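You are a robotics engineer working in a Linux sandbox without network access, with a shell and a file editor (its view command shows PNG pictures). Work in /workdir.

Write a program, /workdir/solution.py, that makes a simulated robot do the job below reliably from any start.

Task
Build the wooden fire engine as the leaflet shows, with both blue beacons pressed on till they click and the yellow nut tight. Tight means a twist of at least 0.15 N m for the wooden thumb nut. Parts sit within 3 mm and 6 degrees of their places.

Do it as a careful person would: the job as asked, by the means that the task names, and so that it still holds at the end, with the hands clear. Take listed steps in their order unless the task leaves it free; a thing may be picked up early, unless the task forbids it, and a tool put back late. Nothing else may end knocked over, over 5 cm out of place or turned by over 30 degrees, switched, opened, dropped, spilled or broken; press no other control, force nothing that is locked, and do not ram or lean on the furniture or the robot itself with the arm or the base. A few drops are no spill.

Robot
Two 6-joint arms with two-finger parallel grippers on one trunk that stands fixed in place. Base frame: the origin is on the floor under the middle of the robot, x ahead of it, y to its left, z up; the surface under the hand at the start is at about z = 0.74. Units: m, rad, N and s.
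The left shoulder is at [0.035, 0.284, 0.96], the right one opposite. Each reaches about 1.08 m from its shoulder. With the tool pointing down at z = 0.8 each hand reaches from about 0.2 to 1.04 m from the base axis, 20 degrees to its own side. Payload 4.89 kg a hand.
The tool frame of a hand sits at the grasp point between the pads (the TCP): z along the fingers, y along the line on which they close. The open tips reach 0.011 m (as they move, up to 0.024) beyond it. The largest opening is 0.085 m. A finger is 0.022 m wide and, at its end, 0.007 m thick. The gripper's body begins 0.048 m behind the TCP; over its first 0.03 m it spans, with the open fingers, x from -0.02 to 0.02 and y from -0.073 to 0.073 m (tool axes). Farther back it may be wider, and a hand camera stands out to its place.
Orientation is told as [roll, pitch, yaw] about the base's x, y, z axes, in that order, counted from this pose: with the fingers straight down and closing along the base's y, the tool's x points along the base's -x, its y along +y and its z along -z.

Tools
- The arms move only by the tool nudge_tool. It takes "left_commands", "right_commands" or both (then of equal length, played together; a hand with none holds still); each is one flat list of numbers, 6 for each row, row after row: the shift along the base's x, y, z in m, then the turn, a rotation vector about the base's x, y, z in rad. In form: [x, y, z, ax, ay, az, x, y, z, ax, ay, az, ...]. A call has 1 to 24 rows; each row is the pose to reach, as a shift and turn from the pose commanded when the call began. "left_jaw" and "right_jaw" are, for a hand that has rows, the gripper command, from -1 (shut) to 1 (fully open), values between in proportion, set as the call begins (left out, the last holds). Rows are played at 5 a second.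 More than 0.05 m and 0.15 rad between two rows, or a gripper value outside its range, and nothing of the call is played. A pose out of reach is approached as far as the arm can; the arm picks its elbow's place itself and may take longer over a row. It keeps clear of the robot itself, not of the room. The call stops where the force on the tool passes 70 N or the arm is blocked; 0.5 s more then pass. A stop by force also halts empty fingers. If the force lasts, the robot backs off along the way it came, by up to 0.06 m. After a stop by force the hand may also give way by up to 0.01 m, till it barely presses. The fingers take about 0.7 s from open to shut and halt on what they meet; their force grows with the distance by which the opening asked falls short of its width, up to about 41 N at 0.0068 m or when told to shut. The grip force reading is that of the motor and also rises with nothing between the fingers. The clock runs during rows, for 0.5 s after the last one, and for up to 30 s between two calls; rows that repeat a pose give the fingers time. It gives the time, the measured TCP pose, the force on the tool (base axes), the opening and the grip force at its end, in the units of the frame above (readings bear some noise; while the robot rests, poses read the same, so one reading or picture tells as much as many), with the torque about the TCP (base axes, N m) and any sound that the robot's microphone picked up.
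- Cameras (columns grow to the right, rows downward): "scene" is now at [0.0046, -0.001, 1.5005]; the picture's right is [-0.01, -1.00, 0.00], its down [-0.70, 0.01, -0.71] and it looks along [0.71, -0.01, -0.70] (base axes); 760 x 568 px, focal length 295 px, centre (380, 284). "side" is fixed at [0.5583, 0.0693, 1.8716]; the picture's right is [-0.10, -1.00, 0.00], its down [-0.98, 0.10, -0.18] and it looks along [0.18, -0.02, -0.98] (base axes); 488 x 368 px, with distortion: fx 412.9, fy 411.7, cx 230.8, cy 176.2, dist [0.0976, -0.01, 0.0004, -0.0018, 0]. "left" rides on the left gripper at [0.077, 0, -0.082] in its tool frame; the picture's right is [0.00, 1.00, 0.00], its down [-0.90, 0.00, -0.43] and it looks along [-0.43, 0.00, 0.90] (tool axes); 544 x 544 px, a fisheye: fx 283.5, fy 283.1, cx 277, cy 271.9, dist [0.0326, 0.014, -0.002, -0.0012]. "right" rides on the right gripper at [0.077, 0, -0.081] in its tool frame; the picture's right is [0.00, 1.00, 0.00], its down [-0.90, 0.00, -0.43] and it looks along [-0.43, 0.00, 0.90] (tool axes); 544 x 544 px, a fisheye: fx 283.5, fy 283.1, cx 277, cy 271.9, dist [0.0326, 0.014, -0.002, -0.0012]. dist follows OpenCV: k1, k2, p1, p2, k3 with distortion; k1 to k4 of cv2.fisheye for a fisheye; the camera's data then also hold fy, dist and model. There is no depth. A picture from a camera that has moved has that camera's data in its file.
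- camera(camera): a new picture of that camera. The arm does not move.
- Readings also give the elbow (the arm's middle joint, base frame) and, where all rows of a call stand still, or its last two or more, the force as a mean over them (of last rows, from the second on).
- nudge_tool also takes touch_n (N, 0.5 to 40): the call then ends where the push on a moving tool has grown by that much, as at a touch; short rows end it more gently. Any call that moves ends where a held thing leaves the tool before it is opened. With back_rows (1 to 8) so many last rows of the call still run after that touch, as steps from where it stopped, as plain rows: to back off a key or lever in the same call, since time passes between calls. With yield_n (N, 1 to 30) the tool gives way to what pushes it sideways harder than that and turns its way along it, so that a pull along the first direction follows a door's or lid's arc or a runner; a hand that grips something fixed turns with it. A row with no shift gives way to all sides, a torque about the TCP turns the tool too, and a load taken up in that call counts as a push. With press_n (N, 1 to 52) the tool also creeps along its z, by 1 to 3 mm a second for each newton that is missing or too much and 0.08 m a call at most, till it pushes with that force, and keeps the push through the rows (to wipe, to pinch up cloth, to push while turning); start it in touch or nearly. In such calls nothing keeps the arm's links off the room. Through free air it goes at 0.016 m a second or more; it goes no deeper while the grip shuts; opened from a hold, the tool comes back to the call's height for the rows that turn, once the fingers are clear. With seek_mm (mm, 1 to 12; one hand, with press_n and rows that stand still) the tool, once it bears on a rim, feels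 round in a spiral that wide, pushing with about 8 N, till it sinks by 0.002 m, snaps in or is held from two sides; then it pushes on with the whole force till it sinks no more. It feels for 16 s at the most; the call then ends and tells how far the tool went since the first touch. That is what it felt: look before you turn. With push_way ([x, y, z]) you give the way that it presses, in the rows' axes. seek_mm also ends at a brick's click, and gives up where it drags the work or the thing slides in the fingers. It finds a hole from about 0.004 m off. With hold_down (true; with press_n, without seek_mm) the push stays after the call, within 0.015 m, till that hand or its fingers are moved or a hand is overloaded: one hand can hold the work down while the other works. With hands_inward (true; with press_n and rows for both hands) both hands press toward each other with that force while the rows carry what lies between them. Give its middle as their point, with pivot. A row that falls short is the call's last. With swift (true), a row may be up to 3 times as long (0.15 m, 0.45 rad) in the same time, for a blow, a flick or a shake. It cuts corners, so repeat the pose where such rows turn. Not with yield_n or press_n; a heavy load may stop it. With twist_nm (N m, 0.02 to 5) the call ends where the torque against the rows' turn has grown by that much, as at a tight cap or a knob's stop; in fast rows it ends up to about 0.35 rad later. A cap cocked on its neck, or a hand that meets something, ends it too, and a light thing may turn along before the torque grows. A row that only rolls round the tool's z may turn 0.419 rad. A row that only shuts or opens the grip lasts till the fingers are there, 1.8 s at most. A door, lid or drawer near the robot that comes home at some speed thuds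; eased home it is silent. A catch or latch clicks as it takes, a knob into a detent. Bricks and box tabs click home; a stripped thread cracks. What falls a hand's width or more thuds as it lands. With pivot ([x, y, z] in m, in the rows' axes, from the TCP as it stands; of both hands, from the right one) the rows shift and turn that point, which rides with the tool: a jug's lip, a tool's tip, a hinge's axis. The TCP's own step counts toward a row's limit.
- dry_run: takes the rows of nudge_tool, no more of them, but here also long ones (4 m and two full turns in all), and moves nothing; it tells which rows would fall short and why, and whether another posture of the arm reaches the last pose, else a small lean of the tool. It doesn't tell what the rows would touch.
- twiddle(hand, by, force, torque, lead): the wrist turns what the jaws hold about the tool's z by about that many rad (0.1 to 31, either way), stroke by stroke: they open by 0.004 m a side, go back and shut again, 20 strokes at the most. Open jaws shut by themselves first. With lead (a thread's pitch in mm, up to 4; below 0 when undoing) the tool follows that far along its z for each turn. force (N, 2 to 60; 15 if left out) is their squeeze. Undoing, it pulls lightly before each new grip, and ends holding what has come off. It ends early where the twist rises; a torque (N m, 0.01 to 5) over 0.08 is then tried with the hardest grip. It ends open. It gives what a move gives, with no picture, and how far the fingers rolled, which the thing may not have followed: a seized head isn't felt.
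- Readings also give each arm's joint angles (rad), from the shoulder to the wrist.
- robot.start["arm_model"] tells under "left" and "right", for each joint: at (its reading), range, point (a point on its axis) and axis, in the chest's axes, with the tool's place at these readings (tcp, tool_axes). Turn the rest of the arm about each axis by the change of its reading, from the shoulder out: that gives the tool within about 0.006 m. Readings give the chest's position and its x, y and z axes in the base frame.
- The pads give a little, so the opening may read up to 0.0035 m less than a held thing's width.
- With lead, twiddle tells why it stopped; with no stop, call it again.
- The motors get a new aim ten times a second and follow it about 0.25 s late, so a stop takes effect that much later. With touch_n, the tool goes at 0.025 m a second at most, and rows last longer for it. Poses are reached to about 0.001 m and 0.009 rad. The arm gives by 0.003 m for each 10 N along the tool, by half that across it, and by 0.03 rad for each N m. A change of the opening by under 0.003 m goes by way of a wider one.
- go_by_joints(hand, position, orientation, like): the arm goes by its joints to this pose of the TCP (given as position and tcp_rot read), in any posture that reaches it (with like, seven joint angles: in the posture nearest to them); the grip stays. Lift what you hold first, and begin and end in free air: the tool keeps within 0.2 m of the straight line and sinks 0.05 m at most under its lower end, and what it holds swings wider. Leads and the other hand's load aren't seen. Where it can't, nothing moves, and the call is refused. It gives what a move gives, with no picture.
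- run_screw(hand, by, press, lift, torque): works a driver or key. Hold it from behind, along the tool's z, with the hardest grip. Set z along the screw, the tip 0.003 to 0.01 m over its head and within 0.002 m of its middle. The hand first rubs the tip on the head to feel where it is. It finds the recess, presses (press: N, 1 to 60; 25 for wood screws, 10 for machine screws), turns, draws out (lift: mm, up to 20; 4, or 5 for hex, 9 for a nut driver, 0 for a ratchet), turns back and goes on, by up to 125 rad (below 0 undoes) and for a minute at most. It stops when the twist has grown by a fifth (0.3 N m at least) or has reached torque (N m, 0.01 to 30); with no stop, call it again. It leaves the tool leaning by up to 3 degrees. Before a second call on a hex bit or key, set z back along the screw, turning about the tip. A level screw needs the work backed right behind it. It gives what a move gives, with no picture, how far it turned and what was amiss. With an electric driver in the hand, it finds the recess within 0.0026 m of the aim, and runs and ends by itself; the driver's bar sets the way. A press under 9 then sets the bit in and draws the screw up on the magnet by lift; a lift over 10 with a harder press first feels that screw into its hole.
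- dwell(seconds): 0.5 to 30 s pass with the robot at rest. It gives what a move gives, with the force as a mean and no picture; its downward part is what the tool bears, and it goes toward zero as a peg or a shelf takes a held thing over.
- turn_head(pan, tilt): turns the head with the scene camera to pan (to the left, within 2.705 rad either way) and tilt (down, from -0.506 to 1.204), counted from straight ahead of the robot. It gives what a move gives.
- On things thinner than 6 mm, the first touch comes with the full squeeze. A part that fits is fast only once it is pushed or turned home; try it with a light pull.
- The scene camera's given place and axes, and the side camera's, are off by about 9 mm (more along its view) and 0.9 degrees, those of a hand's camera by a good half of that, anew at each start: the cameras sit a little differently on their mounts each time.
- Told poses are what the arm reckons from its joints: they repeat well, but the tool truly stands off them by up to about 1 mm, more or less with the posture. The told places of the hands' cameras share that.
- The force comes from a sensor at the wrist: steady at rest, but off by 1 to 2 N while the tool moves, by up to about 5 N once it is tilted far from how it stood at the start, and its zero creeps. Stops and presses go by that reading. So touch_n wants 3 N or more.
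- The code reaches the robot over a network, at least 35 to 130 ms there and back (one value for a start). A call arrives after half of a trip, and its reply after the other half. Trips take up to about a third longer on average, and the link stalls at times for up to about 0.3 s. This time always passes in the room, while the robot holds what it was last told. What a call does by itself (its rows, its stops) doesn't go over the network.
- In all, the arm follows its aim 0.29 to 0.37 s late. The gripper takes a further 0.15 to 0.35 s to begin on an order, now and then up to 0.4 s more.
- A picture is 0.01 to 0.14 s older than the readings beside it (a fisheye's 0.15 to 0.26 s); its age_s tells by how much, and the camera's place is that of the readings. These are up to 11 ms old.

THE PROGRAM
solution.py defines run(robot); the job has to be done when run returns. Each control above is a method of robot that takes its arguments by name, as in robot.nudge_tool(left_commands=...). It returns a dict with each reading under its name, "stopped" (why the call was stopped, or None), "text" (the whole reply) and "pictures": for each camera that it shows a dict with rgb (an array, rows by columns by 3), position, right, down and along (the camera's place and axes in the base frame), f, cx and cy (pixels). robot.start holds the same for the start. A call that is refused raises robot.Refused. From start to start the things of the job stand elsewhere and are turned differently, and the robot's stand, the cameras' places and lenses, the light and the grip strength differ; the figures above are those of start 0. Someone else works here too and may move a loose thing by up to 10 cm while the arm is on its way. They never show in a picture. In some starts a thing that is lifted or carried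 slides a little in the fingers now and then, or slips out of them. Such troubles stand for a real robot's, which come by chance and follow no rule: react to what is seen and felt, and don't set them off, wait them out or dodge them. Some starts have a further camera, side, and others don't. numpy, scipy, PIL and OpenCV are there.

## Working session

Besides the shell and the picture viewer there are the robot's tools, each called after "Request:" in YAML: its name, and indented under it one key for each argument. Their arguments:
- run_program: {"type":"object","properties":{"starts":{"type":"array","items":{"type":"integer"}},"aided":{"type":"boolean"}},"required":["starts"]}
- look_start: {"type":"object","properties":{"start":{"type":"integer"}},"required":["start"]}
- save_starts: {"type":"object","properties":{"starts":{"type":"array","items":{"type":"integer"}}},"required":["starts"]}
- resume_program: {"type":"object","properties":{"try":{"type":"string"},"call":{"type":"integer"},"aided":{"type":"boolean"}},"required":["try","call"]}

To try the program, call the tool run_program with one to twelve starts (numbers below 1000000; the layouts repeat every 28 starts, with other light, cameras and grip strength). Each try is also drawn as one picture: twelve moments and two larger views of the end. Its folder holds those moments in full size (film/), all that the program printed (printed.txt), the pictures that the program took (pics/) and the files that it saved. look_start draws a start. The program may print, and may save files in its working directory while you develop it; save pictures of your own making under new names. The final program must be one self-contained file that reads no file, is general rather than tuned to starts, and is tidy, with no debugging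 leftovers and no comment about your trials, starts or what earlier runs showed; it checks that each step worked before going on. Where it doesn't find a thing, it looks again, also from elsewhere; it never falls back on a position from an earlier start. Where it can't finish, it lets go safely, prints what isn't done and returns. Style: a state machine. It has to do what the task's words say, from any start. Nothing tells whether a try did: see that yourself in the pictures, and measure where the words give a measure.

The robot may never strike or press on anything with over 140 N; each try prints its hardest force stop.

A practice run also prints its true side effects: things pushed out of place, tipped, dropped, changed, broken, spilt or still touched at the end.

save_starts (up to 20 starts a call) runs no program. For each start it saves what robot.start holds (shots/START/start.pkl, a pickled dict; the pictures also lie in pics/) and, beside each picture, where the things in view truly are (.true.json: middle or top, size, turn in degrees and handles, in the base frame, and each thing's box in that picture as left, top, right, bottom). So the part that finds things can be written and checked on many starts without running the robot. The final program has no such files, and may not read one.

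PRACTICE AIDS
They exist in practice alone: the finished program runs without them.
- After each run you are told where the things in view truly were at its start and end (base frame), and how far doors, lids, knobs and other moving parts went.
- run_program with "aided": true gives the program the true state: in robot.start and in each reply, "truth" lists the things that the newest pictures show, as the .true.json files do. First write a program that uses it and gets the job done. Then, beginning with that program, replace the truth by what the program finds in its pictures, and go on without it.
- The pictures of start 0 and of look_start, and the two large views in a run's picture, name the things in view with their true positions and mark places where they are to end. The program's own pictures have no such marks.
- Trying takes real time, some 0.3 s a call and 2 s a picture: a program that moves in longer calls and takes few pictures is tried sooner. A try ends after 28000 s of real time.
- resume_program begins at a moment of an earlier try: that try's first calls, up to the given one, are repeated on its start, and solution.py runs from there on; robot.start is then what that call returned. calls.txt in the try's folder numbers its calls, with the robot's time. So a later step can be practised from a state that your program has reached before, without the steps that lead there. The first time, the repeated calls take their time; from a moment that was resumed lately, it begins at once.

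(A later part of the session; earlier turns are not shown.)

```bash
cd /workdir && cat src/d_planner.py
```

```text
# ------------------------------------------------------------------------------------------------ the arms

DOWN = np.diag([-1.0, 1.0, -1.0])  # the tool's axes at no roll, pitch and yaw
EYE = np.array([0.077, 0, -0.082])  # the hand camera's rough place in the tool frame
MOST_STRETCH, MOST_ROLL = 0.811, 2.98


def shoulder(hand):
    return np.array([0.06, 0.42 * SIDE[hand], 0.96])


def wrist_axes(hand, p, R):
    """For tool poses: where the last two joints meet, the level way in which the arm reaches out, and the
    fifth joint's axis."""
    wrist = p - 0.242 * R[..., 2]
    x, y, _ = np.moveaxis(wrist - shoulder(hand), -1, 0)
    bearing = np.arctan2(y, x) + SIDE[hand] * np.arcsin(0.134 / np.hypot(x, y))
    out = np.stack([np.cos(bearing), np.sin(bearing), 0 * bearing], -1)
    return wrist, out, unit(np.cross(R[..., 2], np.cross(UP, out)))


def posture(hand, p, R):
    """For tool poses: how far the arm is stretched, and the angles of its first and its last joint."""
    wrist, out, fifth = wrist_axes(hand, p, R)
    span = wrist - 0.1 * fifth - shoulder(hand)
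    roll = np.arctan2((np.cross(fifth, R[..., 0]) * R[..., 2]).sum(-1), -(fifth * R[..., 0]).sum(-1))
    bearing = np.arctan2(out[..., 1], out[..., 0])
    return np.hypot((span * out).sum(-1), span[..., 2]), -SIDE[hand] * bearing, SIDE[hand] * roll


def arm_line(hand, tool):
    """Points along the middle of the wrist's links and of the forearm at its lowest."""
    wrist, out, fifth = wrist_axes(hand, tool.p, tool.R)
    bend = wrist - 0.1 * fifth
    corners = [wrist - 0.012 * tool.R[:, 2], bend, bend + 0.14 * SIDE[hand] * np.cross(UP, out), shoulder(hand)]
    return np.vstack([np.linspace(a, b, count) for a, b, count in zip(corners, corners[1:], (4, 5, 20))])


def in_reach(hand, p, R):
    """Whether the arm gets to the tool poses and stays clear of the other, parked one."""
    stretch, _, roll = posture(hand, p, R)
    own_side = SIDE[hand] * (p - 0.242 * R[..., 2])[..., 1] > -0.27
    return (stretch < MOST_STRETCH) & (stretch > 0.3) & (np.abs(roll) < MOST_ROLL) & own_side


def leant_into_reach(hand, pose):
    """The tool pose, with the wrist leant toward the shoulder as far as the arm's length asks."""
    for _ in range(40):
        if posture(hand, pose.p, pose.R)[0] < MOST_STRETCH:
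            break
        pose = Pose(pose.p, rotation(0.02 * np.cross(wrist_axes(hand, pose.p, pose.R)[1], UP)) @ pose.R)
    return pose


def tool_axes(tilt_x, tilt_y, yaw):
    return rotation([tilt_x, tilt_y, 0]) @ spin(yaw) @ DOWN


def heading(hand, pose):
    """The tool's yaw, counted as the last joint has to go."""
    axis = np.cross(-UP, pose.R[:, 2])
    tilt = unit(axis) * np.arctan2(np.linalg.norm(axis), -pose.R[2, 2])
    _, first, last = posture(hand, pose.p, pose.R)
    near = SIDE[hand] * (last - first)
    return near + wrap(Pose(R=rotation(-tilt) @ pose.R @ DOWN).yaw - near)


def between(hand, start, end, pace=0.04, turn_pace=0.13):
    """Tool poses on the straight way from start (left out) to end. They keep within the last joint's range, and a
    load that is level at both ends stays so."""
    a, b = (np.r_[pose.p, rotvec(spin(-heading(hand, pose)) @ pose.R @ DOWN), heading(hand, pose)]
            for pose in (start, end))
    shift, lean, turn = map(np.linalg.norm, np.split(b - a, [3, 6]))
    rows = np.linspace(a, b, int(max(shift / pace, (lean + turn) / turn_pace)) + 2)[1:]
    return [Pose(row[:3], spin(row[6]) @ rotation(row[3:6]) @ DOWN) for row in rows]


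# -------------------------------------------------------------------------------------------------- planning

ROOMY, TIGHT = 9 * MM, 1.5 * MM  # a gap that is as good as any, and the least that is tried
MOST_COST = 14.0                 # the most awkward transfer that is tried
LET_GO = 8 * MM                  # by how much the fingers open to let go of a part


class Space:
    """The things that stand in the way, as a cloud of points."""

    def __init__(self, things):
        self.points = np.vstack([np.zeros((0, 3))] + [thing.pose(thing.shape.cloud) for thing in things])

    def gap(self, solids, pose, shifts=np.zeros((1, 3)), enough=ROOMY):
        """The least gap round the solids at the pose, over all the shifts."""
        low, high = solids.at(pose).bounds()
        near = boxed(self.points, low + shifts.min(0) - enough, high + shifts.max(0) + enough)
        return solids.gap(pose.inverse()((near - shifts[:, None]).reshape(-1, 3)), enough)

    def tree(self):
        return cKDTree(self.points)

    def clears_arm(self, hand, tool):
        line = arm_line(hand, tool)
        return line[:, 2].min() > TABLE + 0.065 and np.isinf(self.tree.query(line, distance_upper_bound=0.058)[0]).all()


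def along(way, spacing=0.012):
    return np.linspace(np.zeros(3), way, int(np.linalg.norm(way) / spacing) + 2)


# tool: its pose in the part's frame, with the fingers shut to width. start and span: the same as it comes down,
# before the pads turn the part.
Grasp = namedtuple("Grasp", "tool width start span cost")
Transfer = namedtuple("Transfer", "thing hand grasp source opening slide cost goal")


@functools.lru_cache(maxsize=None)
def grasps(shape, rest, exact):
    """The ways to hold a resting part by two opposite sides, leaving out those that its symmetry repeats.

    Exact ones are fit for putting it on its dowels. The others may lean more, cant, hold it by an end, or come
    down askew and turn it as they shut.
    """
    size = np.abs(rest.R) @ shape.size
    height, turns = size[2], shape.turns if rest is UPRIGHT else 1
    pad = np.array(list(itertools.product(np.linspace(-0.01, 0.01, 6), [0], np.linspace(-0.037, -0.001, 19))))
    floors = (0.012, 0.028) if height > 0.06 else (height - 0.022, height - 0.013) if height > 0.024 else (0.0022,)
    found = []
    for quarter in range({1: 4, 2: 2}.get(turns, 1)):
        side = rest.inverse() @ Pose(R=spin((quarter + 1) * np.pi / 2))
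        width, face = size[quarter % 2], size[1 - quarter % 2]
        flat = shape.turns in (1, 2) or rest is not UPRIGHT
        furthest = 0.005 if not flat else min(face / 2 - 0.007, 0.04) if exact else face / 2 + 0.003
        offsets = [o * MM for o in (0, 4, 10, 15, 20, 25, 30, 40, 50, 60) if o * MM <= furthest]
        leans = np.radians(np.arange(-35, 56, 5) if exact else np.arange(-45, 61, 5))
        cants = np.radians([0] if exact else [0, -4, 4, -7, 7, -14, 14])
        for lean, cant, floor in itertools.product(leans, cants, floors):
            axes = rotation([cant, 0, 0]) @ rotation([0, lean, 0]) @ DOWN
            skew = abs(np.sin(cant)) * (width / 2 + 0.003)
            if floor + 2 * skew > height - 0.003 or width > WIDEST:
                continue
            tip = UP * (floor + skew + 0.011 * abs(axes[2, 0]))
            patch = tip + pad @ axes.T
            patch = patch[patch[:, 2] < height] * (1, 1, 0)
            twists = np.radians([0] if exact or cant or not turns else [0, -12, 12, -24, 24])
            for offset, twist in itertools.product({sign * o for o in offsets for sign in (1, -1)}, twists):
                middle = np.array([offset, 0, 0])
                tool = Pose(tip - patch.mean(0) + middle - tip_reach(width) * axes[:, 2], axes)
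                span = (width + (np.ptp(patch[:, 0]) + 2 * MM) * abs(np.sin(twist))) / np.cos(twist)
                cost = (((lean - 0.2) / 0.4) ** 2 + (offset / (0.014 if flat else 0.006)) ** 2 if exact else
                        ((lean - 0.2) / 0.7) ** 2 + (offset / face * 2.6) ** 2 + 5 * skew / height + 4 * abs(twist))
                if span < WIDEST - 7 * MM:
                    found.append(Grasp(side @ tool, width, side @ tool.swung(twist, middle), span,
                                       cost + 0.4 * (floor > floors[0])))
    return found


def symmetries(shape):
    count = shape.turns or 24
    return [Pose(R=spin(2 * np.pi * k / count)) for k in range(count)]


def crampedness(gap):
    return np.inf if gap < TIGHT else 4 * ((ROOMY - gap) / (ROOMY - TIGHT)) ** 2


def strain(hand, p, R, rise):
    """A cost for tool poses near the arm's limits, which is infinite where they, or the way up, are beyond them."""
    stretch, _, roll = posture(hand, p + UP * rise, R)
    good = (np.abs(R[..., 2, 1]) < 0.3) & (R[..., 2, 2] < -0.45) & in_reach(hand, p, R) & in_reach(hand, p + UP * rise, R)
    return np.where(good, ramp(stretch, 0.79, 0.81) + 2 * ramp(np.abs(roll), 2.85, 3.0), np.inf)


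def strains(hand, poses, tools, rise):
    """The strain for each grasp's tool pose (rows) at each pose of the part (columns)."""
    R = np.array([pose.R for pose in poses])
    p = np.array([pose.p for pose in poses]) + np.einsum("nij,gj->gni", R, [tool.p for tool in tools])
    return strain(hand, p, np.einsum("nij,gjk->gnik", R, [tool.R for tool in tools]), rise)


def best_goal(hand, grasp, goals, costs, sink, space, most=MOST_COST):
    """The cost and the pose of the best goal for a part so held, which comes down by sink at the last."""
    best, body = (most, None), gripper_solids(min(grasp.width + LET_GO, WIDEST))
    for k in np.argsort(costs):
        if costs[k] >= best[0]:
            break
        tool = goals[k] @ grasp.tool
        if space.gap(body, tool) > TIGHT and body.at(tool).bounds()[0][2] > TABLE and space.clears_arm(hand, tool):
            cost = costs[k] + crampedness(space.gap(body, tool.raised(4 * MM), along(UP * sink, 0.02)))
            best = (cost, goals[k]) if cost < best[0] else best
    return best


def way_out(thing, space):
    """The shortest level shift after which the thing can be lifted freely, or None."""
    solids, pose = thing.shape.solids, thing.pose
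    now = space.gap(solids, pose, enough=3 * MM)
    for length in (0, 0.004, 0.008, 0.014, 0.022, 0.032, 0.045, 0.06):
        ways = [spin(k * np.pi / 12)[:, 0] * length for k in range(24 if length else 1)]
        gaps = [space.gap(solids, pose.shifted(way), along(UP * 0.05)) for way in ways]
        for k in np.argsort(gaps)[::-1]:
            if gaps[k] > 3 * MM and space.gap(solids, pose, along(ways[k], 0.004)) > now - 0.5 * MM:
                return ways[k]
    return None


def picking(hand, grasp, source, shape, slide_out, space):
    """How cramped it is to pick a part up from the source pose, and the best opening to come down with."""
    tool, shut = source @ grasp.start, gripper_solids(grasp.width)
    best = (np.inf, 0)
    if (space.gap(shut, tool) < TIGHT or shut.at(tool).bounds()[0][2] < TABLE + MM or not space.clears_arm(hand, tool)
            or gripper_solids(grasp.width + LET_GO).gap(grasp.tool.inverse()(shape.cloud), ROOMY) < 2 * MM):
        return best
    way = np.vstack([along(slide_out), slide_out + along(UP * 0.04)])
    least = space.gap(laden(grasp.width, shape, grasp.tool.inverse()) if grasp.span > grasp.width else shut, tool, way)
    for spare, cost in ((0.016, 0), (0.011, 0.2), (0.007, 0.7)):
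        opening = min(grasp.span + spare, WIDEST)
        body = gripper_solids(opening)
        if cost + crampedness(least) < best[0] and body.at(tool).bounds()[0][2] > TABLE + MM:
            best = min(best, (cost + crampedness(min(space.gap(body, tool, along(UP * 0.04, 0.02)), least)), opening))
    return best


def plan_transfer(thing, space, goals=None, sink=0.03, exact=False, surcharge=0.0, most=MOST_COST):
    """The best way to take the thing to one of the goal poses, or without goals just to pick it up; or None."""
    slide_out, rest = way_out(thing, space), rest_of(thing)
    if slide_out is None or goals == [] or (exact and rest is not UPRIGHT):
        return None
    options = grasps(thing.shape, rest, exact)
    starts, tools = [grasp.start for grasp in options], [grasp.tool for grasp in options]
    sources = [thing.pose @ turn for turn in symmetries(thing.shape)] if rest is UPRIGHT else [thing.pose]
    pick = np.array([strains(hand, sources, starts, 0.035) for hand in HANDS]) + [[grasp.cost] for grasp in options]
    place = np.array([strains(hand, goals, tools, sink + 0.01) for hand in HANDS]) + surcharge if goals else 0
    least = pick + (place.min(2, keepdims=True) if goals else 0)
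    best = Transfer(*[None] * 6, most, None)
    for h, g, k in zip(*np.unravel_index(np.argsort(least, axis=None), least.shape)):
        if least[h, g, k] > best.cost - 0.1:
            break
        hand, grasp, goal = HANDS[h], options[g], None
        cramp, opening = picking(hand, grasp, sources[k], thing.shape, slide_out, space)
        cost = pick[h, g, k] + cramp
        if goals and least[h, g, k] + cramp < best.cost:
            turn = np.abs(wrap(np.array([pose.yaw for pose in goals]) - sources[k].yaw))
            cost, goal = best_goal(hand, grasp, goals, cost + place[h, g] + 0.1 * turn, sink, space, best.cost)
        if cost < best.cost and (goal or not goals):
            best = Transfer(thing, hand, grasp, sources[k], opening, slide_out, cost, goal)
    return best if best.thing else None


def lowered(poses, ends, free):
    """The way through the poses, let down as far as it stays free. It keeps the heights of its ends."""
    floors = []
    for pose in poses:
        while pose.p[2] > min(ends) + 0.01 and free(pose.raised(-0.01)):
            pose = pose.raised(-0.01)
        floors.append(pose.p[2])
    floors = np.r_[ends[0], floors, ends[1]]
    apart = np.abs(np.subtract.outer(np.arange(len(poses)) + 1, np.arange(len(floors))))
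    heights = (floors - 0.025 * np.maximum(apart - 1, 0)).max(1)
    return [pose.raised(z - pose.p[2]) for pose, z in zip(poses, heights)]


def route(hand, start, end, body, space, loaded):
    """Tool poses that lead up from start, over everything and down to end; or None.

    body is what rides with the tool. A load goes slowly and low, so that a fall does little harm; the empty hand
    goes high enough to clear whatever may have been moved. Where turning on the spot is cramped, the way bends
    toward the robot.
    """
    def free(pose):
        pose = leant_into_reach(hand, pose)
        return (body.at(pose).bounds()[0][2] > TABLE + (0.042 if loaded else 0.145)
                and space.gap(body, pose, enough=0.012) >= 0.012 and space.clears_arm(hand, pose))

    def through(stops, *paces):
        return [pose for a, b in zip(stops, stops[1:]) for pose in between(hand, a, b, *paces)]

    for rise, pull in sorted(itertools.product(np.arange(0, 0.32, 0.02), (0, 0.06, 0.14)), key=sum):
        z = min(start.p[2], end.p[2]) + rise
        tops = [pose.raised(max(z - pose.p[2], 0)) for pose in (start, end)]
        stops = [tops[0], *(top.shifted([-pull, 0, 0]) for top in tops if pull), tops[1]]
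        poses = [tops[0], *through(stops, 0.022, 0.08)]
        if all(map(free, poses)):
            stops = lowered(poses, (start.p[2], end.p[2]), free) if loaded else stops
            poses = through([start, *stops]) + through([stops[-1], end], 0.02)
            return through([start, *(leant_into_reach(hand, pose) for pose in poses)])
    return None


def squared(held, planned):
    """A part's pose in the tool frame once the pads have centred it and turned it parallel to them."""
    return planned.nudged(planned.step_to(held) * (1, 0, 1, 0, 1, 0))


def laden(width, shape, held):
    """The gripper with a part in it, in the tool frame."""
    return Solids.join([gripper_solids(width), shape.solids.at(held)])


def lookout(hand, entry, body, tips, engine, space):
    """A tool pose near the entry pose from which the camera sees the tips past the gripper and its load."""
    probes = np.vstack([tips + spin(k * np.pi / 3) @ (0.008, 0, 0.001) for k in range(6)])
    across = unit(entry.R[:, 1] * (1, 1, 0))
    shifts = [back * np.cross(across, UP) + side * across + rise * UP for back, side, rise in itertools.product(
        (0, 0.02, 0.04, 0.06, 0.08), (0, -0.025, 0.025, -0.05, 0.05), (0.015, 0.04, 0.07))]

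    def cost(shift):
        tool = entry.shifted(shift)
        blockers = Solids.join([body.at(tool).grown(2 * MM), engine.solids])
        return blockers.hide(probes, tool(EYE)).mean() + np.linalg.norm(shift) / 0.3

    poses = (entry.shifted(shift) for shift in sorted(shifts, key=cost))
    return next((pose for pose in poses if in_reach(hand, pose.p, pose.R) and space.clears_arm(hand, pose)
                 and space.gap(body, pose, along(UP * 0.04), 0.013) >= 0.013), entry.raised(0.012))


def outlooks(hand, point, body, space, count=4):
    """Tool poses that show a point on the table from several sides."""
    poses, yaws = [], []
    for lean, yaw in itertools.product((0, 0.35, 0.7), np.arange(-4, 4) * np.pi / 4):
        R = tool_axes(0, -lean, yaw)
        sight = R @ (-0.3, 0, 0.95)
        eye = point + sight * (0.19 + R[2] @ EYE) / sight[2]
        pose = Pose(eye - R @ EYE, R)
        if (all(abs(wrap(yaw - other)) > 1 for other in yaws) and in_reach(hand, pose.p, R)
                and space.gap(body, pose, along(UP * 0.1, 0.02), 0.02) >= 0.02):
            poses.append(pose)
            yaws.append(yaw)
    return sorted(poses[:count], key=lambda pose: heading(hand, pose))


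PITCH, NOTCH = 1.25 * MM, np.radians(3)  # the thread's pitch, and the step by which the nut is turned


def stroke(nut, space):
    """A hand and its tool poses, a notch apart, that grip the nut by two flats and turn it as far as it goes."""
    best = (None, [])
    for lean in np.radians([0, 5, 10, -10, 20, -20, 30, -30, 40]):
        R = rotation([0, lean, 0]) @ DOWN
        tip = np.array([-0.006 * np.tan(lean), 0, 0.004 + 0.011 * abs(np.sin(lean))])
        grip = Pose(R=spin(np.pi / 2)) @ Pose(tip - tip_reach(NUT.size[0]) * R[:, 2], R)
        for hand, start in itertools.product(HANDS, symmetries(NUT)):
            def free(tool, hand=hand):
                return (in_reach(hand, tool.p, tool.R) and space.clears_arm(hand, tool)
                        and space.gap(gripper_solids(NUT.size[0] + LET_GO), tool) > TIGHT)

            turns = (Pose(-UP * PITCH * k * NOTCH / (2 * np.pi), spin(-k * NOTCH)) for k in range(120))
            poses = list(itertools.takewhile(free, (nut @ start @ turn @ grip for turn in turns)))
            best = (hand, poses) if len(poses) > len(best[1]) else best
        if len(best[1]) * NOTCH > 2:
            break
    return best
```

```bash
cd /workdir && cat src/e_world.py src/f_rig.py dev/harness.py
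```

```text
# --------------------------------------------------------------------------------------- what is on the table

EASY = 3.5  # a transfer that costs no more than this is taken without a look for a better way


class World:
    """Where everything is believed to be, and what follows from that."""

    def __init__(self):
        self.built = 0        # how many of the steps are done
        self.engine = None    # the chassis with what is on it
        self.fixtures = []    # the leaflet and the carton
        self.loose = []       # the parts that lie on the table
        self.table = None     # the corners of a stretch that is known to be table

    def things(self, without=None):
        return [thing for thing in (self.engine, *self.fixtures, *self.loose) if thing and thing is not without]

    def space(self, without=None):
        return Space(self.things(without))

    def missing(self, in_hand=None):
        """The shapes that are still needed and whose places aren't known."""
        known = Counter(thing.shape for thing in (*self.loose, in_hand) if thing)
        return list((Counter(step.shape for step in STEPS[self.built:]) - known).elements())

    def beacons(self):
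        """The tops of the beacons that have been put on."""
        return [self.engine.pose(step.seat(UP * BEACON.size[2])) for step in STEPS[:self.built] if step.shape is BEACON]

    def advance(self):
        self.built += 1
        self.engine.shape = engine_shape(self.built)

    def find_fixtures(self, views):
        behind = np.array([[self.engine.pose.p[0], WORK_AREA[0, 1]], WORK_AREA[1] + (0.06, 0)])
        plan = Plan(views, [self.engine], behind, 5 * MM)
        self.fixtures = [thing for thing in (find_large(plan, LEAFLET, 6), find_large(plan, CARTON, 8)) if thing]

    def mark_table(self):
        points = np.vstack([thing.pose(thing.shape.cloud) for thing in (self.engine, *self.loose)])
        self.table = cv2.convexHull((points[:, :2] / MM).astype(np.float32))

    def track(self, views, thing, screens=()):
        """Follows a thing that may have shifted a little on the table. False if the views don't show it there.

        screens: further things that may hide some of it.
        """
        others, anchor = [*self.things(thing), *screens], settled(thing)
        trial = Thing(thing.shape, anchor)
        fit(views, trial, others)
        moved = Thing(thing.shape, slide(views, trial, others, 0.012, 0.0015, np.radians([-4, -2, 0, 2, 4]))[1])
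        fit(views, moved, others, anchor=anchor)
        ratings = [rate(views, trial, others), rate(views, moved, others) - 0.05]
        log("  track", thing.shape.name, np.round(ratings, 2), thing.pose.step_to(trial.pose) * 1000)  # DEV
        if max(ratings) < SURE:
            return False
        pose = (trial, moved)[np.argmax(ratings)].pose
        thing.pose = pose if thing.shape.turns or rest_of(thing) is not UPRIGHT else Pose(pose.p, anchor.R)
        return True

    def gone(self, views, things):
        """Those of the things that the views ought to show and don't."""
        lost = []
        for thing in things:
            good = [view for view in nearest_views(views, thing) if plainly_shown(view, thing, self.things(thing))]
            if good and not self.track(good, thing):
                lost.append(thing)
        return lost

    def update(self, views, area, in_hand):
        """Finds in the area what has moved or is missing, and tells whether the engine's place is known."""
        for thing in self.gone(views, self.loose):
            self.loose.remove(thing)
        if self.gone(views, [self.engine]):
            found = find_large(Plan(views, self.things(self.engine), area, 5 * MM), self.engine.shape, 3)
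            if found is None:
                return False
            before, self.engine = self.engine, found
            if not self.track(nearest_views(views, found), found):
                self.engine = before
                return False
        if views and self.missing(in_hand):
            self.loose += find_parts(views, self.missing(in_hand), self.things(), area, fallen=True)
        return True

    def guided(self, views):
        """The engine's pose, trimmed so that the next step's dowels are just where the views show them."""
        guides = Thing(STEPS[self.built].guides, self.engine.pose)
        stack = [Thing(step.shape, self.engine.pose @ step.seat.raised(-2 * MM)) for step in STEPS[:self.built]]
        fit(views, guides, stack, stiffness((0.3, 0.3, 0.1), (0.01, 0.01, 0.1)), (3, 2))
        log("  guides", (guides.pose(STEPS[self.built].tips) - self.engine.pose(STEPS[self.built].tips)).ravel() * 1000, "z %.1f" % ((self.engine.pose.p[2] - TABLE) * 1000), [len(v.trace(guides, v.blockers(stack)).points) for v in views], "%.2f" % agreement(views, guides, stack)[0])  # DEV
        centre, R = STEPS[self.built].tips.mean(0), spin(guides.pose.yaw)
        return Pose(guides.pose(centre) - R @ centre, R)

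    def on_seat(self, views, step, height=0.0):
        """The pose of the step's part if the views show it at that height over its seat, else None."""
        others = [Thing(other.shape, self.engine.pose @ other.seat.raised(-2 * MM))
                  for other in STEPS[:self.built] if other is not step]
        seat = self.engine.pose @ step.seat.raised(height)
        part = Thing(step.shape, seat)
        if step.shape is NUT:
            seat = part.pose = slide(views, part, others, MM, MM, np.radians(np.arange(0, 60, 3)))[1]
        fit(views, part, others, stiffness((1, 1, 1), (0.5, 0.5, 2)))
        error = seat.step_to(part.pose)
        log("  on seat", step.shape.name, error * 1000, np.round(agreement(views, part, others), 2))  # DEV
        in_place = np.linalg.norm(error[:3]) < 3 * MM and np.linalg.norm(error[3:]) < np.radians(6)
        return part.pose if in_place and rate(views, part, others) > SURE else None

    def seated(self, views, height):
        """Follows the engine, and tells the pose of the next step's part if it is on it, else None."""
        step = STEPS[self.built]
        if views and self.track(views, self.engine, [Thing(step.shape, self.engine.pose @ step.seat.raised(height))]):
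            return self.on_seat(views, step, height)
        return None

    def goal_for(self, hand, job, held, goals, sink=0.03, surcharge=0.0):
        """The best of the goals for the job's part as it is now held, or None."""
        if not goals:
            return None
        grasp = job.grasp._replace(tool=held.inverse())
        costs = strains(hand, goals, [grasp.tool], sink)[0] + surcharge
        costs += [0.5 * abs(wrap(goal.yaw - job.goal.yaw)) for goal in goals]
        return best_goal(hand, grasp, goals, costs, sink, self.space())[1]

    def seats(self):
        """The poses in which the next step's part sits right."""
        step = STEPS[self.built]
        return [self.engine.pose @ step.seat @ turn for turn in symmetries(step.shape)]

    def spots(self, thing, rest=UPRIGHT):
        """Poses for the thing on free stretches of the table, and a cost for each. Cheapest are those between the
        robot and the engine, which both hands reach with ease."""
        grid = level_grid(WORK_AREA, 0.02, TABLE).reshape(-1, 3)
        inside = np.array([cv2.pointPolygonTest(self.table, tuple(point[:2] / MM), True) * MM for point in grid])
        grid = grid[inside > (np.abs(rest.R[:2]) @ thing.shape.size).max() / 2 - 0.01]
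        handy = self.engine.pose.p * (1, 0.5, 1) - (0.16, 0, 0)
        taken = cKDTree(self.space(thing).points[::3, :2])
        rim = rest(thing.shape.edges[::len(thing.shape.edges) // 24, :3])
        count = 8 if thing.shape.turns in (1, 2) else 12
        poses, costs = [], []
        for R in (spin(self.engine.pose.yaw + 2 * np.pi * k / count) for k in range(count)):
            room = taken.query((grid[:, None] + rim @ R.T)[..., :2], distance_upper_bound=0.08)[0].min(1)
            cost = 3 * ramp(room, 0.075, 0.018) + np.linalg.norm(grid - handy, axis=1) / 0.25
            cost[room < 0.018] = np.inf
            for _ in range(5):
                if cost.min(initial=np.inf) < np.inf:
                    place = grid[cost.argmin()]
                    poses.append(Pose(place, R) @ rest)
                    costs.append(cost.min())
                    cost[np.linalg.norm(grid - place, axis=1) < 0.08] = np.inf
        return poses, np.array(costs) - min(costs, default=0)

    def to_seat(self, thing):
        return plan_transfer(thing, self.space(thing), self.seats(), STEPS[self.built].entries.max(), exact=True)

    def to_spot(self, thing):
        poses, costs = self.spots(thing)
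        return plan_transfer(thing, self.space(thing), poses, surcharge=costs)

    def detour(self, mover, part, rest=UPRIGHT):
        """A transfer that leaves the mover in that rest on a free spot, after which the part gets to its seat; and
        before it the cost of that way."""
        home, best, last = mover.pose, (np.inf, None), mover is part and rest is UPRIGHT
        poses, costs = self.spots(mover, rest)
        for _ in range(3 if mover is part else 1):
            job = plan_transfer(mover, self.space(mover), poses, surcharge=costs)
            if job is None:
                break
            mover.pose = job.goal
            onward = self.to_seat(part)
            further = onward.cost if onward else np.inf if last else self.detour(part, part)[0] + 1
            mover.pose = home
            own = job.cost - costs[poses.index(job.goal)]
            best = min(best, (max(own, further) + 1, job), key=lambda option: option[0])
            if further < max(own, EASY - 1):
                break
            costs += [np.array_equal(pose.p, job.goal.p) + 2 * np.array_equal(pose.R, job.goal.R) for pose in poses]
        return best

    def shut_in(self):
        """The parts that would be hard to pick up once the next step is done, and are less so now."""
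        grown = Thing(engine_shape(self.built + 1), self.engine.pose)
        needed = [step.shape for step in STEPS[self.built + 1:]]
        for thing in self.loose:
            if thing.shape in needed and grown.solids.gap(thing.middle[None], 0.25) < 0.25:
                now, later = Space([self.engine, *self.fixtures]), Space([grown, *self.fixtures])
                job = not plan_transfer(thing, later, most=EASY) and plan_transfer(thing, now)
                if job and not plan_transfer(thing, later, most=job.cost + 0.5):
                    yield thing

    def next_job(self):
        """The transfer that serves the next step best, or None; and whether it ends on the engine."""
        parts = [thing for thing in self.loose if thing.shape is STEPS[self.built].shape]
        for thing in self.shut_in():
            if thing in parts and len(parts) > 1:
                parts = [thing]
            elif job := self.to_spot(thing):
                return job, False
        options = [(np.inf, None, False)] + [(job.cost, job, True) for job in map(self.to_seat, parts) if job]
        detours = [(part, part, UPRIGHT) for part in parts]
        detours += [(part, part, rest) for part in parts for rest in rests(part.shape)[1:-1]
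                    if rest_of(part) is not UPRIGHT]
        detours += [(thing, part, rest_of(thing)) for part in parts for thing in self.loose
                    if thing is not part and Space([thing]).gap(part.shape.solids, part.pose, enough=0.05) < 0.05]
        for detour in detours:
            if min(option[0] for option in options) > EASY:
                options.append((*self.detour(*detour), False))
        return min(options, key=lambda option: option[0])[1:]


# ------------------------------------------------------------------------------------------------- the robot

class Rig:
    """The robot's controls and readings, in terms of poses."""

    def __init__(self, robot):
        self.robot, self.state = robot, robot.start
        self.clicks = 0  # how many beacons have been heard to click on and not to come off
        self.told_mounts = {}
        for hand in HANDS:
            picture = robot.start["pictures"].get(hand) or robot.camera(camera=hand)["pictures"][hand]
            axes = rotation(rotvec(np.c_[picture["right"], picture["down"], picture["along"]]))
            self.told_mounts[hand] = self.tool(hand).inverse() @ Pose(picture["position"], axes)
        self.mounts = dict(self.told_mounts)

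    def tool(self, hand):
        turn = Rotation.from_euler("xyz", self.state[hand + "_tcp_rot"]).as_matrix()
        return Pose(self.state[hand + "_position"], turn @ DOWN)

    def width(self, hand):
        return self.state[hand + "_width"]

    def sensor(self, hand):
        return self.tool(hand)(-0.14 * UP)

    def wrench(self, hand):
        """The mean force on the tool, and the torque about the sensor."""
        force, lever_arm = self.state[hand + "_contact_force"], self.tool(hand).p - self.sensor(hand)
        torque = self.state[hand + "_ft_torque"] + np.cross(lever_arm, force)
        return np.r_[self.state.get(hand + "_mean force", force), torque]

    def contact(self, hand, point, tare):
        """The force at the point and the twist about the vertical that explain the wrench beyond the tare.

        The sensor's torques are far steadier than its forces, and weigh more.
        """
        effects = np.c_[np.eye(4)[:, :3], np.vstack([np.cross(point - self.sensor(hand), np.eye(3)), UP])]
        weights = np.repeat([1, 30], 3)
        found = np.linalg.lstsq((effects * weights).T, (self.wrench(hand) - tare) * weights, rcond=None)[0]
        return found[:3], found[3]

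    def listen(self, reply):
        heard = str(reply.get("heard"))
        self.clicks += heard.count("snap") - heard.count("pop")
        return reply

    def play(self, hand, poses, width=None, **options):
        """Runs through the tool poses, and returns why it stopped short or None."""
        if width is not None:
            options[hand + "_jaw"] = float(np.clip(2 * width / WIDEST - 1, -1, 1))
        for k in range(0, len(poses), 24):
            rows = np.array([self.tool(hand).step_to(pose) for pose in poses[k:k + 24]])
            rows[:, :3] = rows[:, :3].round(3)  # the arm takes its aim in whole mm
            self.state = self.listen(self.robot.nudge_tool(**{hand + "_commands": rows.ravel().tolist()}, **options))
            if self.state["stopped"]:
                break
        return self.state["stopped"]

    def look(self, hand):
        picture = self.listen(self.robot.camera(camera=hand))["pictures"][hand]
        return View(picture, hand, self.tool(hand), self.width(hand), self.mounts)


# ---- development harness
import pickle, time, os, sys
np.set_printoptions(precision=2, suppress=True, linewidth=200)
SHAPES = {s.name: s for s in (*(st.shape for st in STEPS), CHASSIS, LEAFLET, CARTON)}
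SPY = None
Grasp.__new__.__defaults__ = (None, None)


class Spy:
    """Counts and logs the calls."""
    def __init__(self, robot, n=0):
        self.r, self.n, self.start, self.Refused, self.truth = robot, n, robot.start, robot.Refused, robot.start.get('truth')
        self.f = open('log.txt', 'w'); self.pics = 0
        global SPY; SPY = self
    def __getattr__(self, name):
        def call(**kw):
            r = getattr(self.r, name)(**kw); self.n += 1
            if r.get('truth'): self.truth = r['truth']
            if name == 'camera':
                self.pics += 1; log('#%d camera %s' % (self.n, kw['camera'])); return r
            hs = [h for h in HANDS if h + '_commands' in kw or kw.get('hand') == h] or HANDS
            extra = {k: v for k, v in r.items() if not k.startswith(('left', 'right', 'chest', 'head', 'stopped')) and k not in ('text', 'clock', 'truth', 'pictures', 'stopped')}
            for h in hs:
                log('#%d %.1f %s rows%d' % (self.n, r['clock'], h[0], len(kw.get(h + '_commands', [])) // 6), {k: (round(v, 3) if isinstance(v, float) else v) for k, v in kw.items() if 'commands' not in k} or '',
                    r[h + '_position'], r[h + '_tcp_rot'], 'M' if h + '_mean force' in r else 'F', r.get(h + '_mean force', r[h + '_contact_force']), 'T', r[h + '_ft_torque'], 'w', r[h + '_width'], r[h + '_gripper_force'], (r['stopped'] or '')[:75], extra or '')
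            return r
        return call


def log(*a):
    if SPY: print(*a, file=SPY.f, flush=True)
    elif os.environ.get('V'): print(*a)


class Pk(pickle.Pickler):
    def persistent_id(self, o):
        if isinstance(o, Shape): return ('s', o.name)
        if isinstance(o, Spy): return ('r', '')
        if isinstance(o, State): return ('e', o.name)
        if isinstance(o, type) and globals().get(o.__name__) is o and o.__module__ == Pose.__module__: return ('c', o.__name__)


class Up(pickle.Unpickler):
    def persistent_load(self, k):
        if k[0] == 'e': return State[k[1]]
        return (SHAPES.get(k[1]) or engine_shape(int(k[1].split()[2]))) if k[0] == 's' else globals().get('SPY') if k[0] == 'r' else globals()[k[1]]


def dump(o, f):
    with open(f, 'wb') as g: Pk(g).dump(o)


def undump(f):
    return Up(open(f, 'rb')).load()


def keep(view, tag, thing, others):
    import copy
    v = copy.copy(view); v.rgb = cv2.imencode('.png', view.rgb)[1]
    os.makedirs('views', exist_ok=True)
    dump((v, thing, others), 'views/%03d_%s_%s.pkl' % (SPY.n, tag, thing.shape.name.split()[-1]))



TRUE = {'fire engine chassis':CHASSIS,'cab block':CAB,'cab wall':WALL,'cab roof':ROOF,'firefighter figure':FIGURE,'water tank block':TANK,'locker block':LOCKER,'deck board':DECK,'ladder rest':REST,'turntable ring':RING,'toy ladder':LADDER,'hose reel':REEL,'blue beacon':BEACON,'wooden thumb nut':NUT}
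BRIEF = []


def trace_state(b, state):
    log('==', state.name, 'step', b.world.built + 1, 'cpu %.0f' % time.process_time())
    os.makedirs('at', exist_ok=True)
    b.resume, st = state, b.rig.state
    b.rig.state = {k: v for k, v in st.items() if k != 'pictures'}
    dump(b, 'at/%d.pkl' % SPY.n); b.rig.state = st


def report_survey(b):
    log('missing', [s.name for s in b.world.missing(b.load)], [(t.shape.name, t.pose.p * 1000, round(np.degrees(t.pose.yaw))) for t in b.world.things()])
    if len(b.world.fixtures) < 2: BRIEF.append('fixtures%s' % [t.shape.name for t in b.world.fixtures])
    if b.world.missing(b.load): BRIEF.append('missing%s' % [s.name for s in b.world.missing(b.load)])


def report_job(b):
    j = b.job
    log('JOB', j.thing.shape.name, j.hand, 'seat' if b.seating else 'spot', 'cost %.1f' % j.cost, 'lean/cant', np.degrees(np.arcsin((j.source @ j.grasp.tool).R[2, :2])), 'tool', j.grasp.tool.p * 1000, 'twist %.0f' % np.degrees(np.linalg.norm(j.grasp.tool.step_to(j.grasp.start)[3:])), 'open %.3f' % j.opening, 'slide', j.slide * 1000, 'goal', j.goal.p)
    if not b.seating: BRIEF.append('>' + j.thing.shape.name.split()[-1])


def report_hand(b, before):
    if not SPY.truth: return
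    t = Thing(b.load.shape, b.tool @ b.held)
    c = [x for x in SPY.truth if TRUE.get(x['name']) is t.shape and np.linalg.norm(x['centre'] - t.middle) < .03]
    for x in c[:1]:
        e = (x['centre'] - t.middle) * 1000; e0 = (x['centre'] - Thing(t.shape, b.tool @ before).middle) * 1000
        log('  truly', e0.round(1), '->', e.round(1), 'tilt', x['tilt'], '%.1f' % np.degrees(t.pose.tilt))
        if max(np.abs(e0).max(), np.abs(e).max()) > 2 or x['tilt'] > 1: BRIEF.append('slid%s%s/%d' % (e0.round().astype(int), e.round().astype(int), x['tilt']))


def report_lower(b):
    BRIEF.append('%d:%.0f' % (b.world.built + 1, b.height() * 1000))


def report_check(b, views):
    w = b.world; t = Thing(b.step.shape, w.engine.pose @ b.step.seat)
    keep(views[0], 'built', t, w.things())
    if SPY.truth: log([(x['name'], x['centre'], x['yaw'], x['tilt'], x['foot_top_z']) for x in SPY.truth if np.linalg.norm(x['centre'] - t.middle) < .012 or 'chassis' in x['name']])


def verdict(T):
    cab, deck = [[np.array(x['centre']) for x in T if x['name'] == n] for n in ('cab block', 'hose reel')]
    ch = [x for x in T if 'chassis' in x['name']][0]
    P = Pose([*ch['centre'][:2], TABLE], spin(np.radians(ch['yaw']))) @ Pose([.0035, 0, 0]); worst = []
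    for st in STEPS:
        m = Thing(st.shape, P @ st.seat).middle
        c = min([(np.linalg.norm(x['centre'] - m) * 1000, x['tilt'], abs(np.degrees(wrap(np.radians(x['yaw'] - ch['yaw']), 2 * np.pi / st.shape.turns))) if st.shape.turns in (1, 2) else 0) for x in T if TRUE.get(x['name']) is st.shape], default=(-1, 0, 0))
        worst.append(c)
    BRIEF.append('VERDICT mm,tilt,yaw %s unseen %d' % (np.max(worst, 0).round(1), sum(c[0] < 0 for c in worst)))


def resumed(robot, run, n):
    Spy(robot, n); b = undump('/workdir/runs/%s/at/%d.pkl' % (run, n)); b.rig.state = robot.start
    for k, v in dict(seen=None, turned=0.0, tight=False).items(): b.__dict__.setdefault(k, v)
    b.rig.__dict__.setdefault('clicks', len(b.world.beacons()))
    return b


def run(robot):
    b = resumed(robot, *RESUME) if RESUME else Builder(Spy(robot))
    try:
        b.run()
        if SPY.truth: verdict(SPY.camera(camera='scene')['truth'])
    finally: print(' '.join(BRIEF), 'cpu %.0f' % time.process_time())


RESUME = None
```

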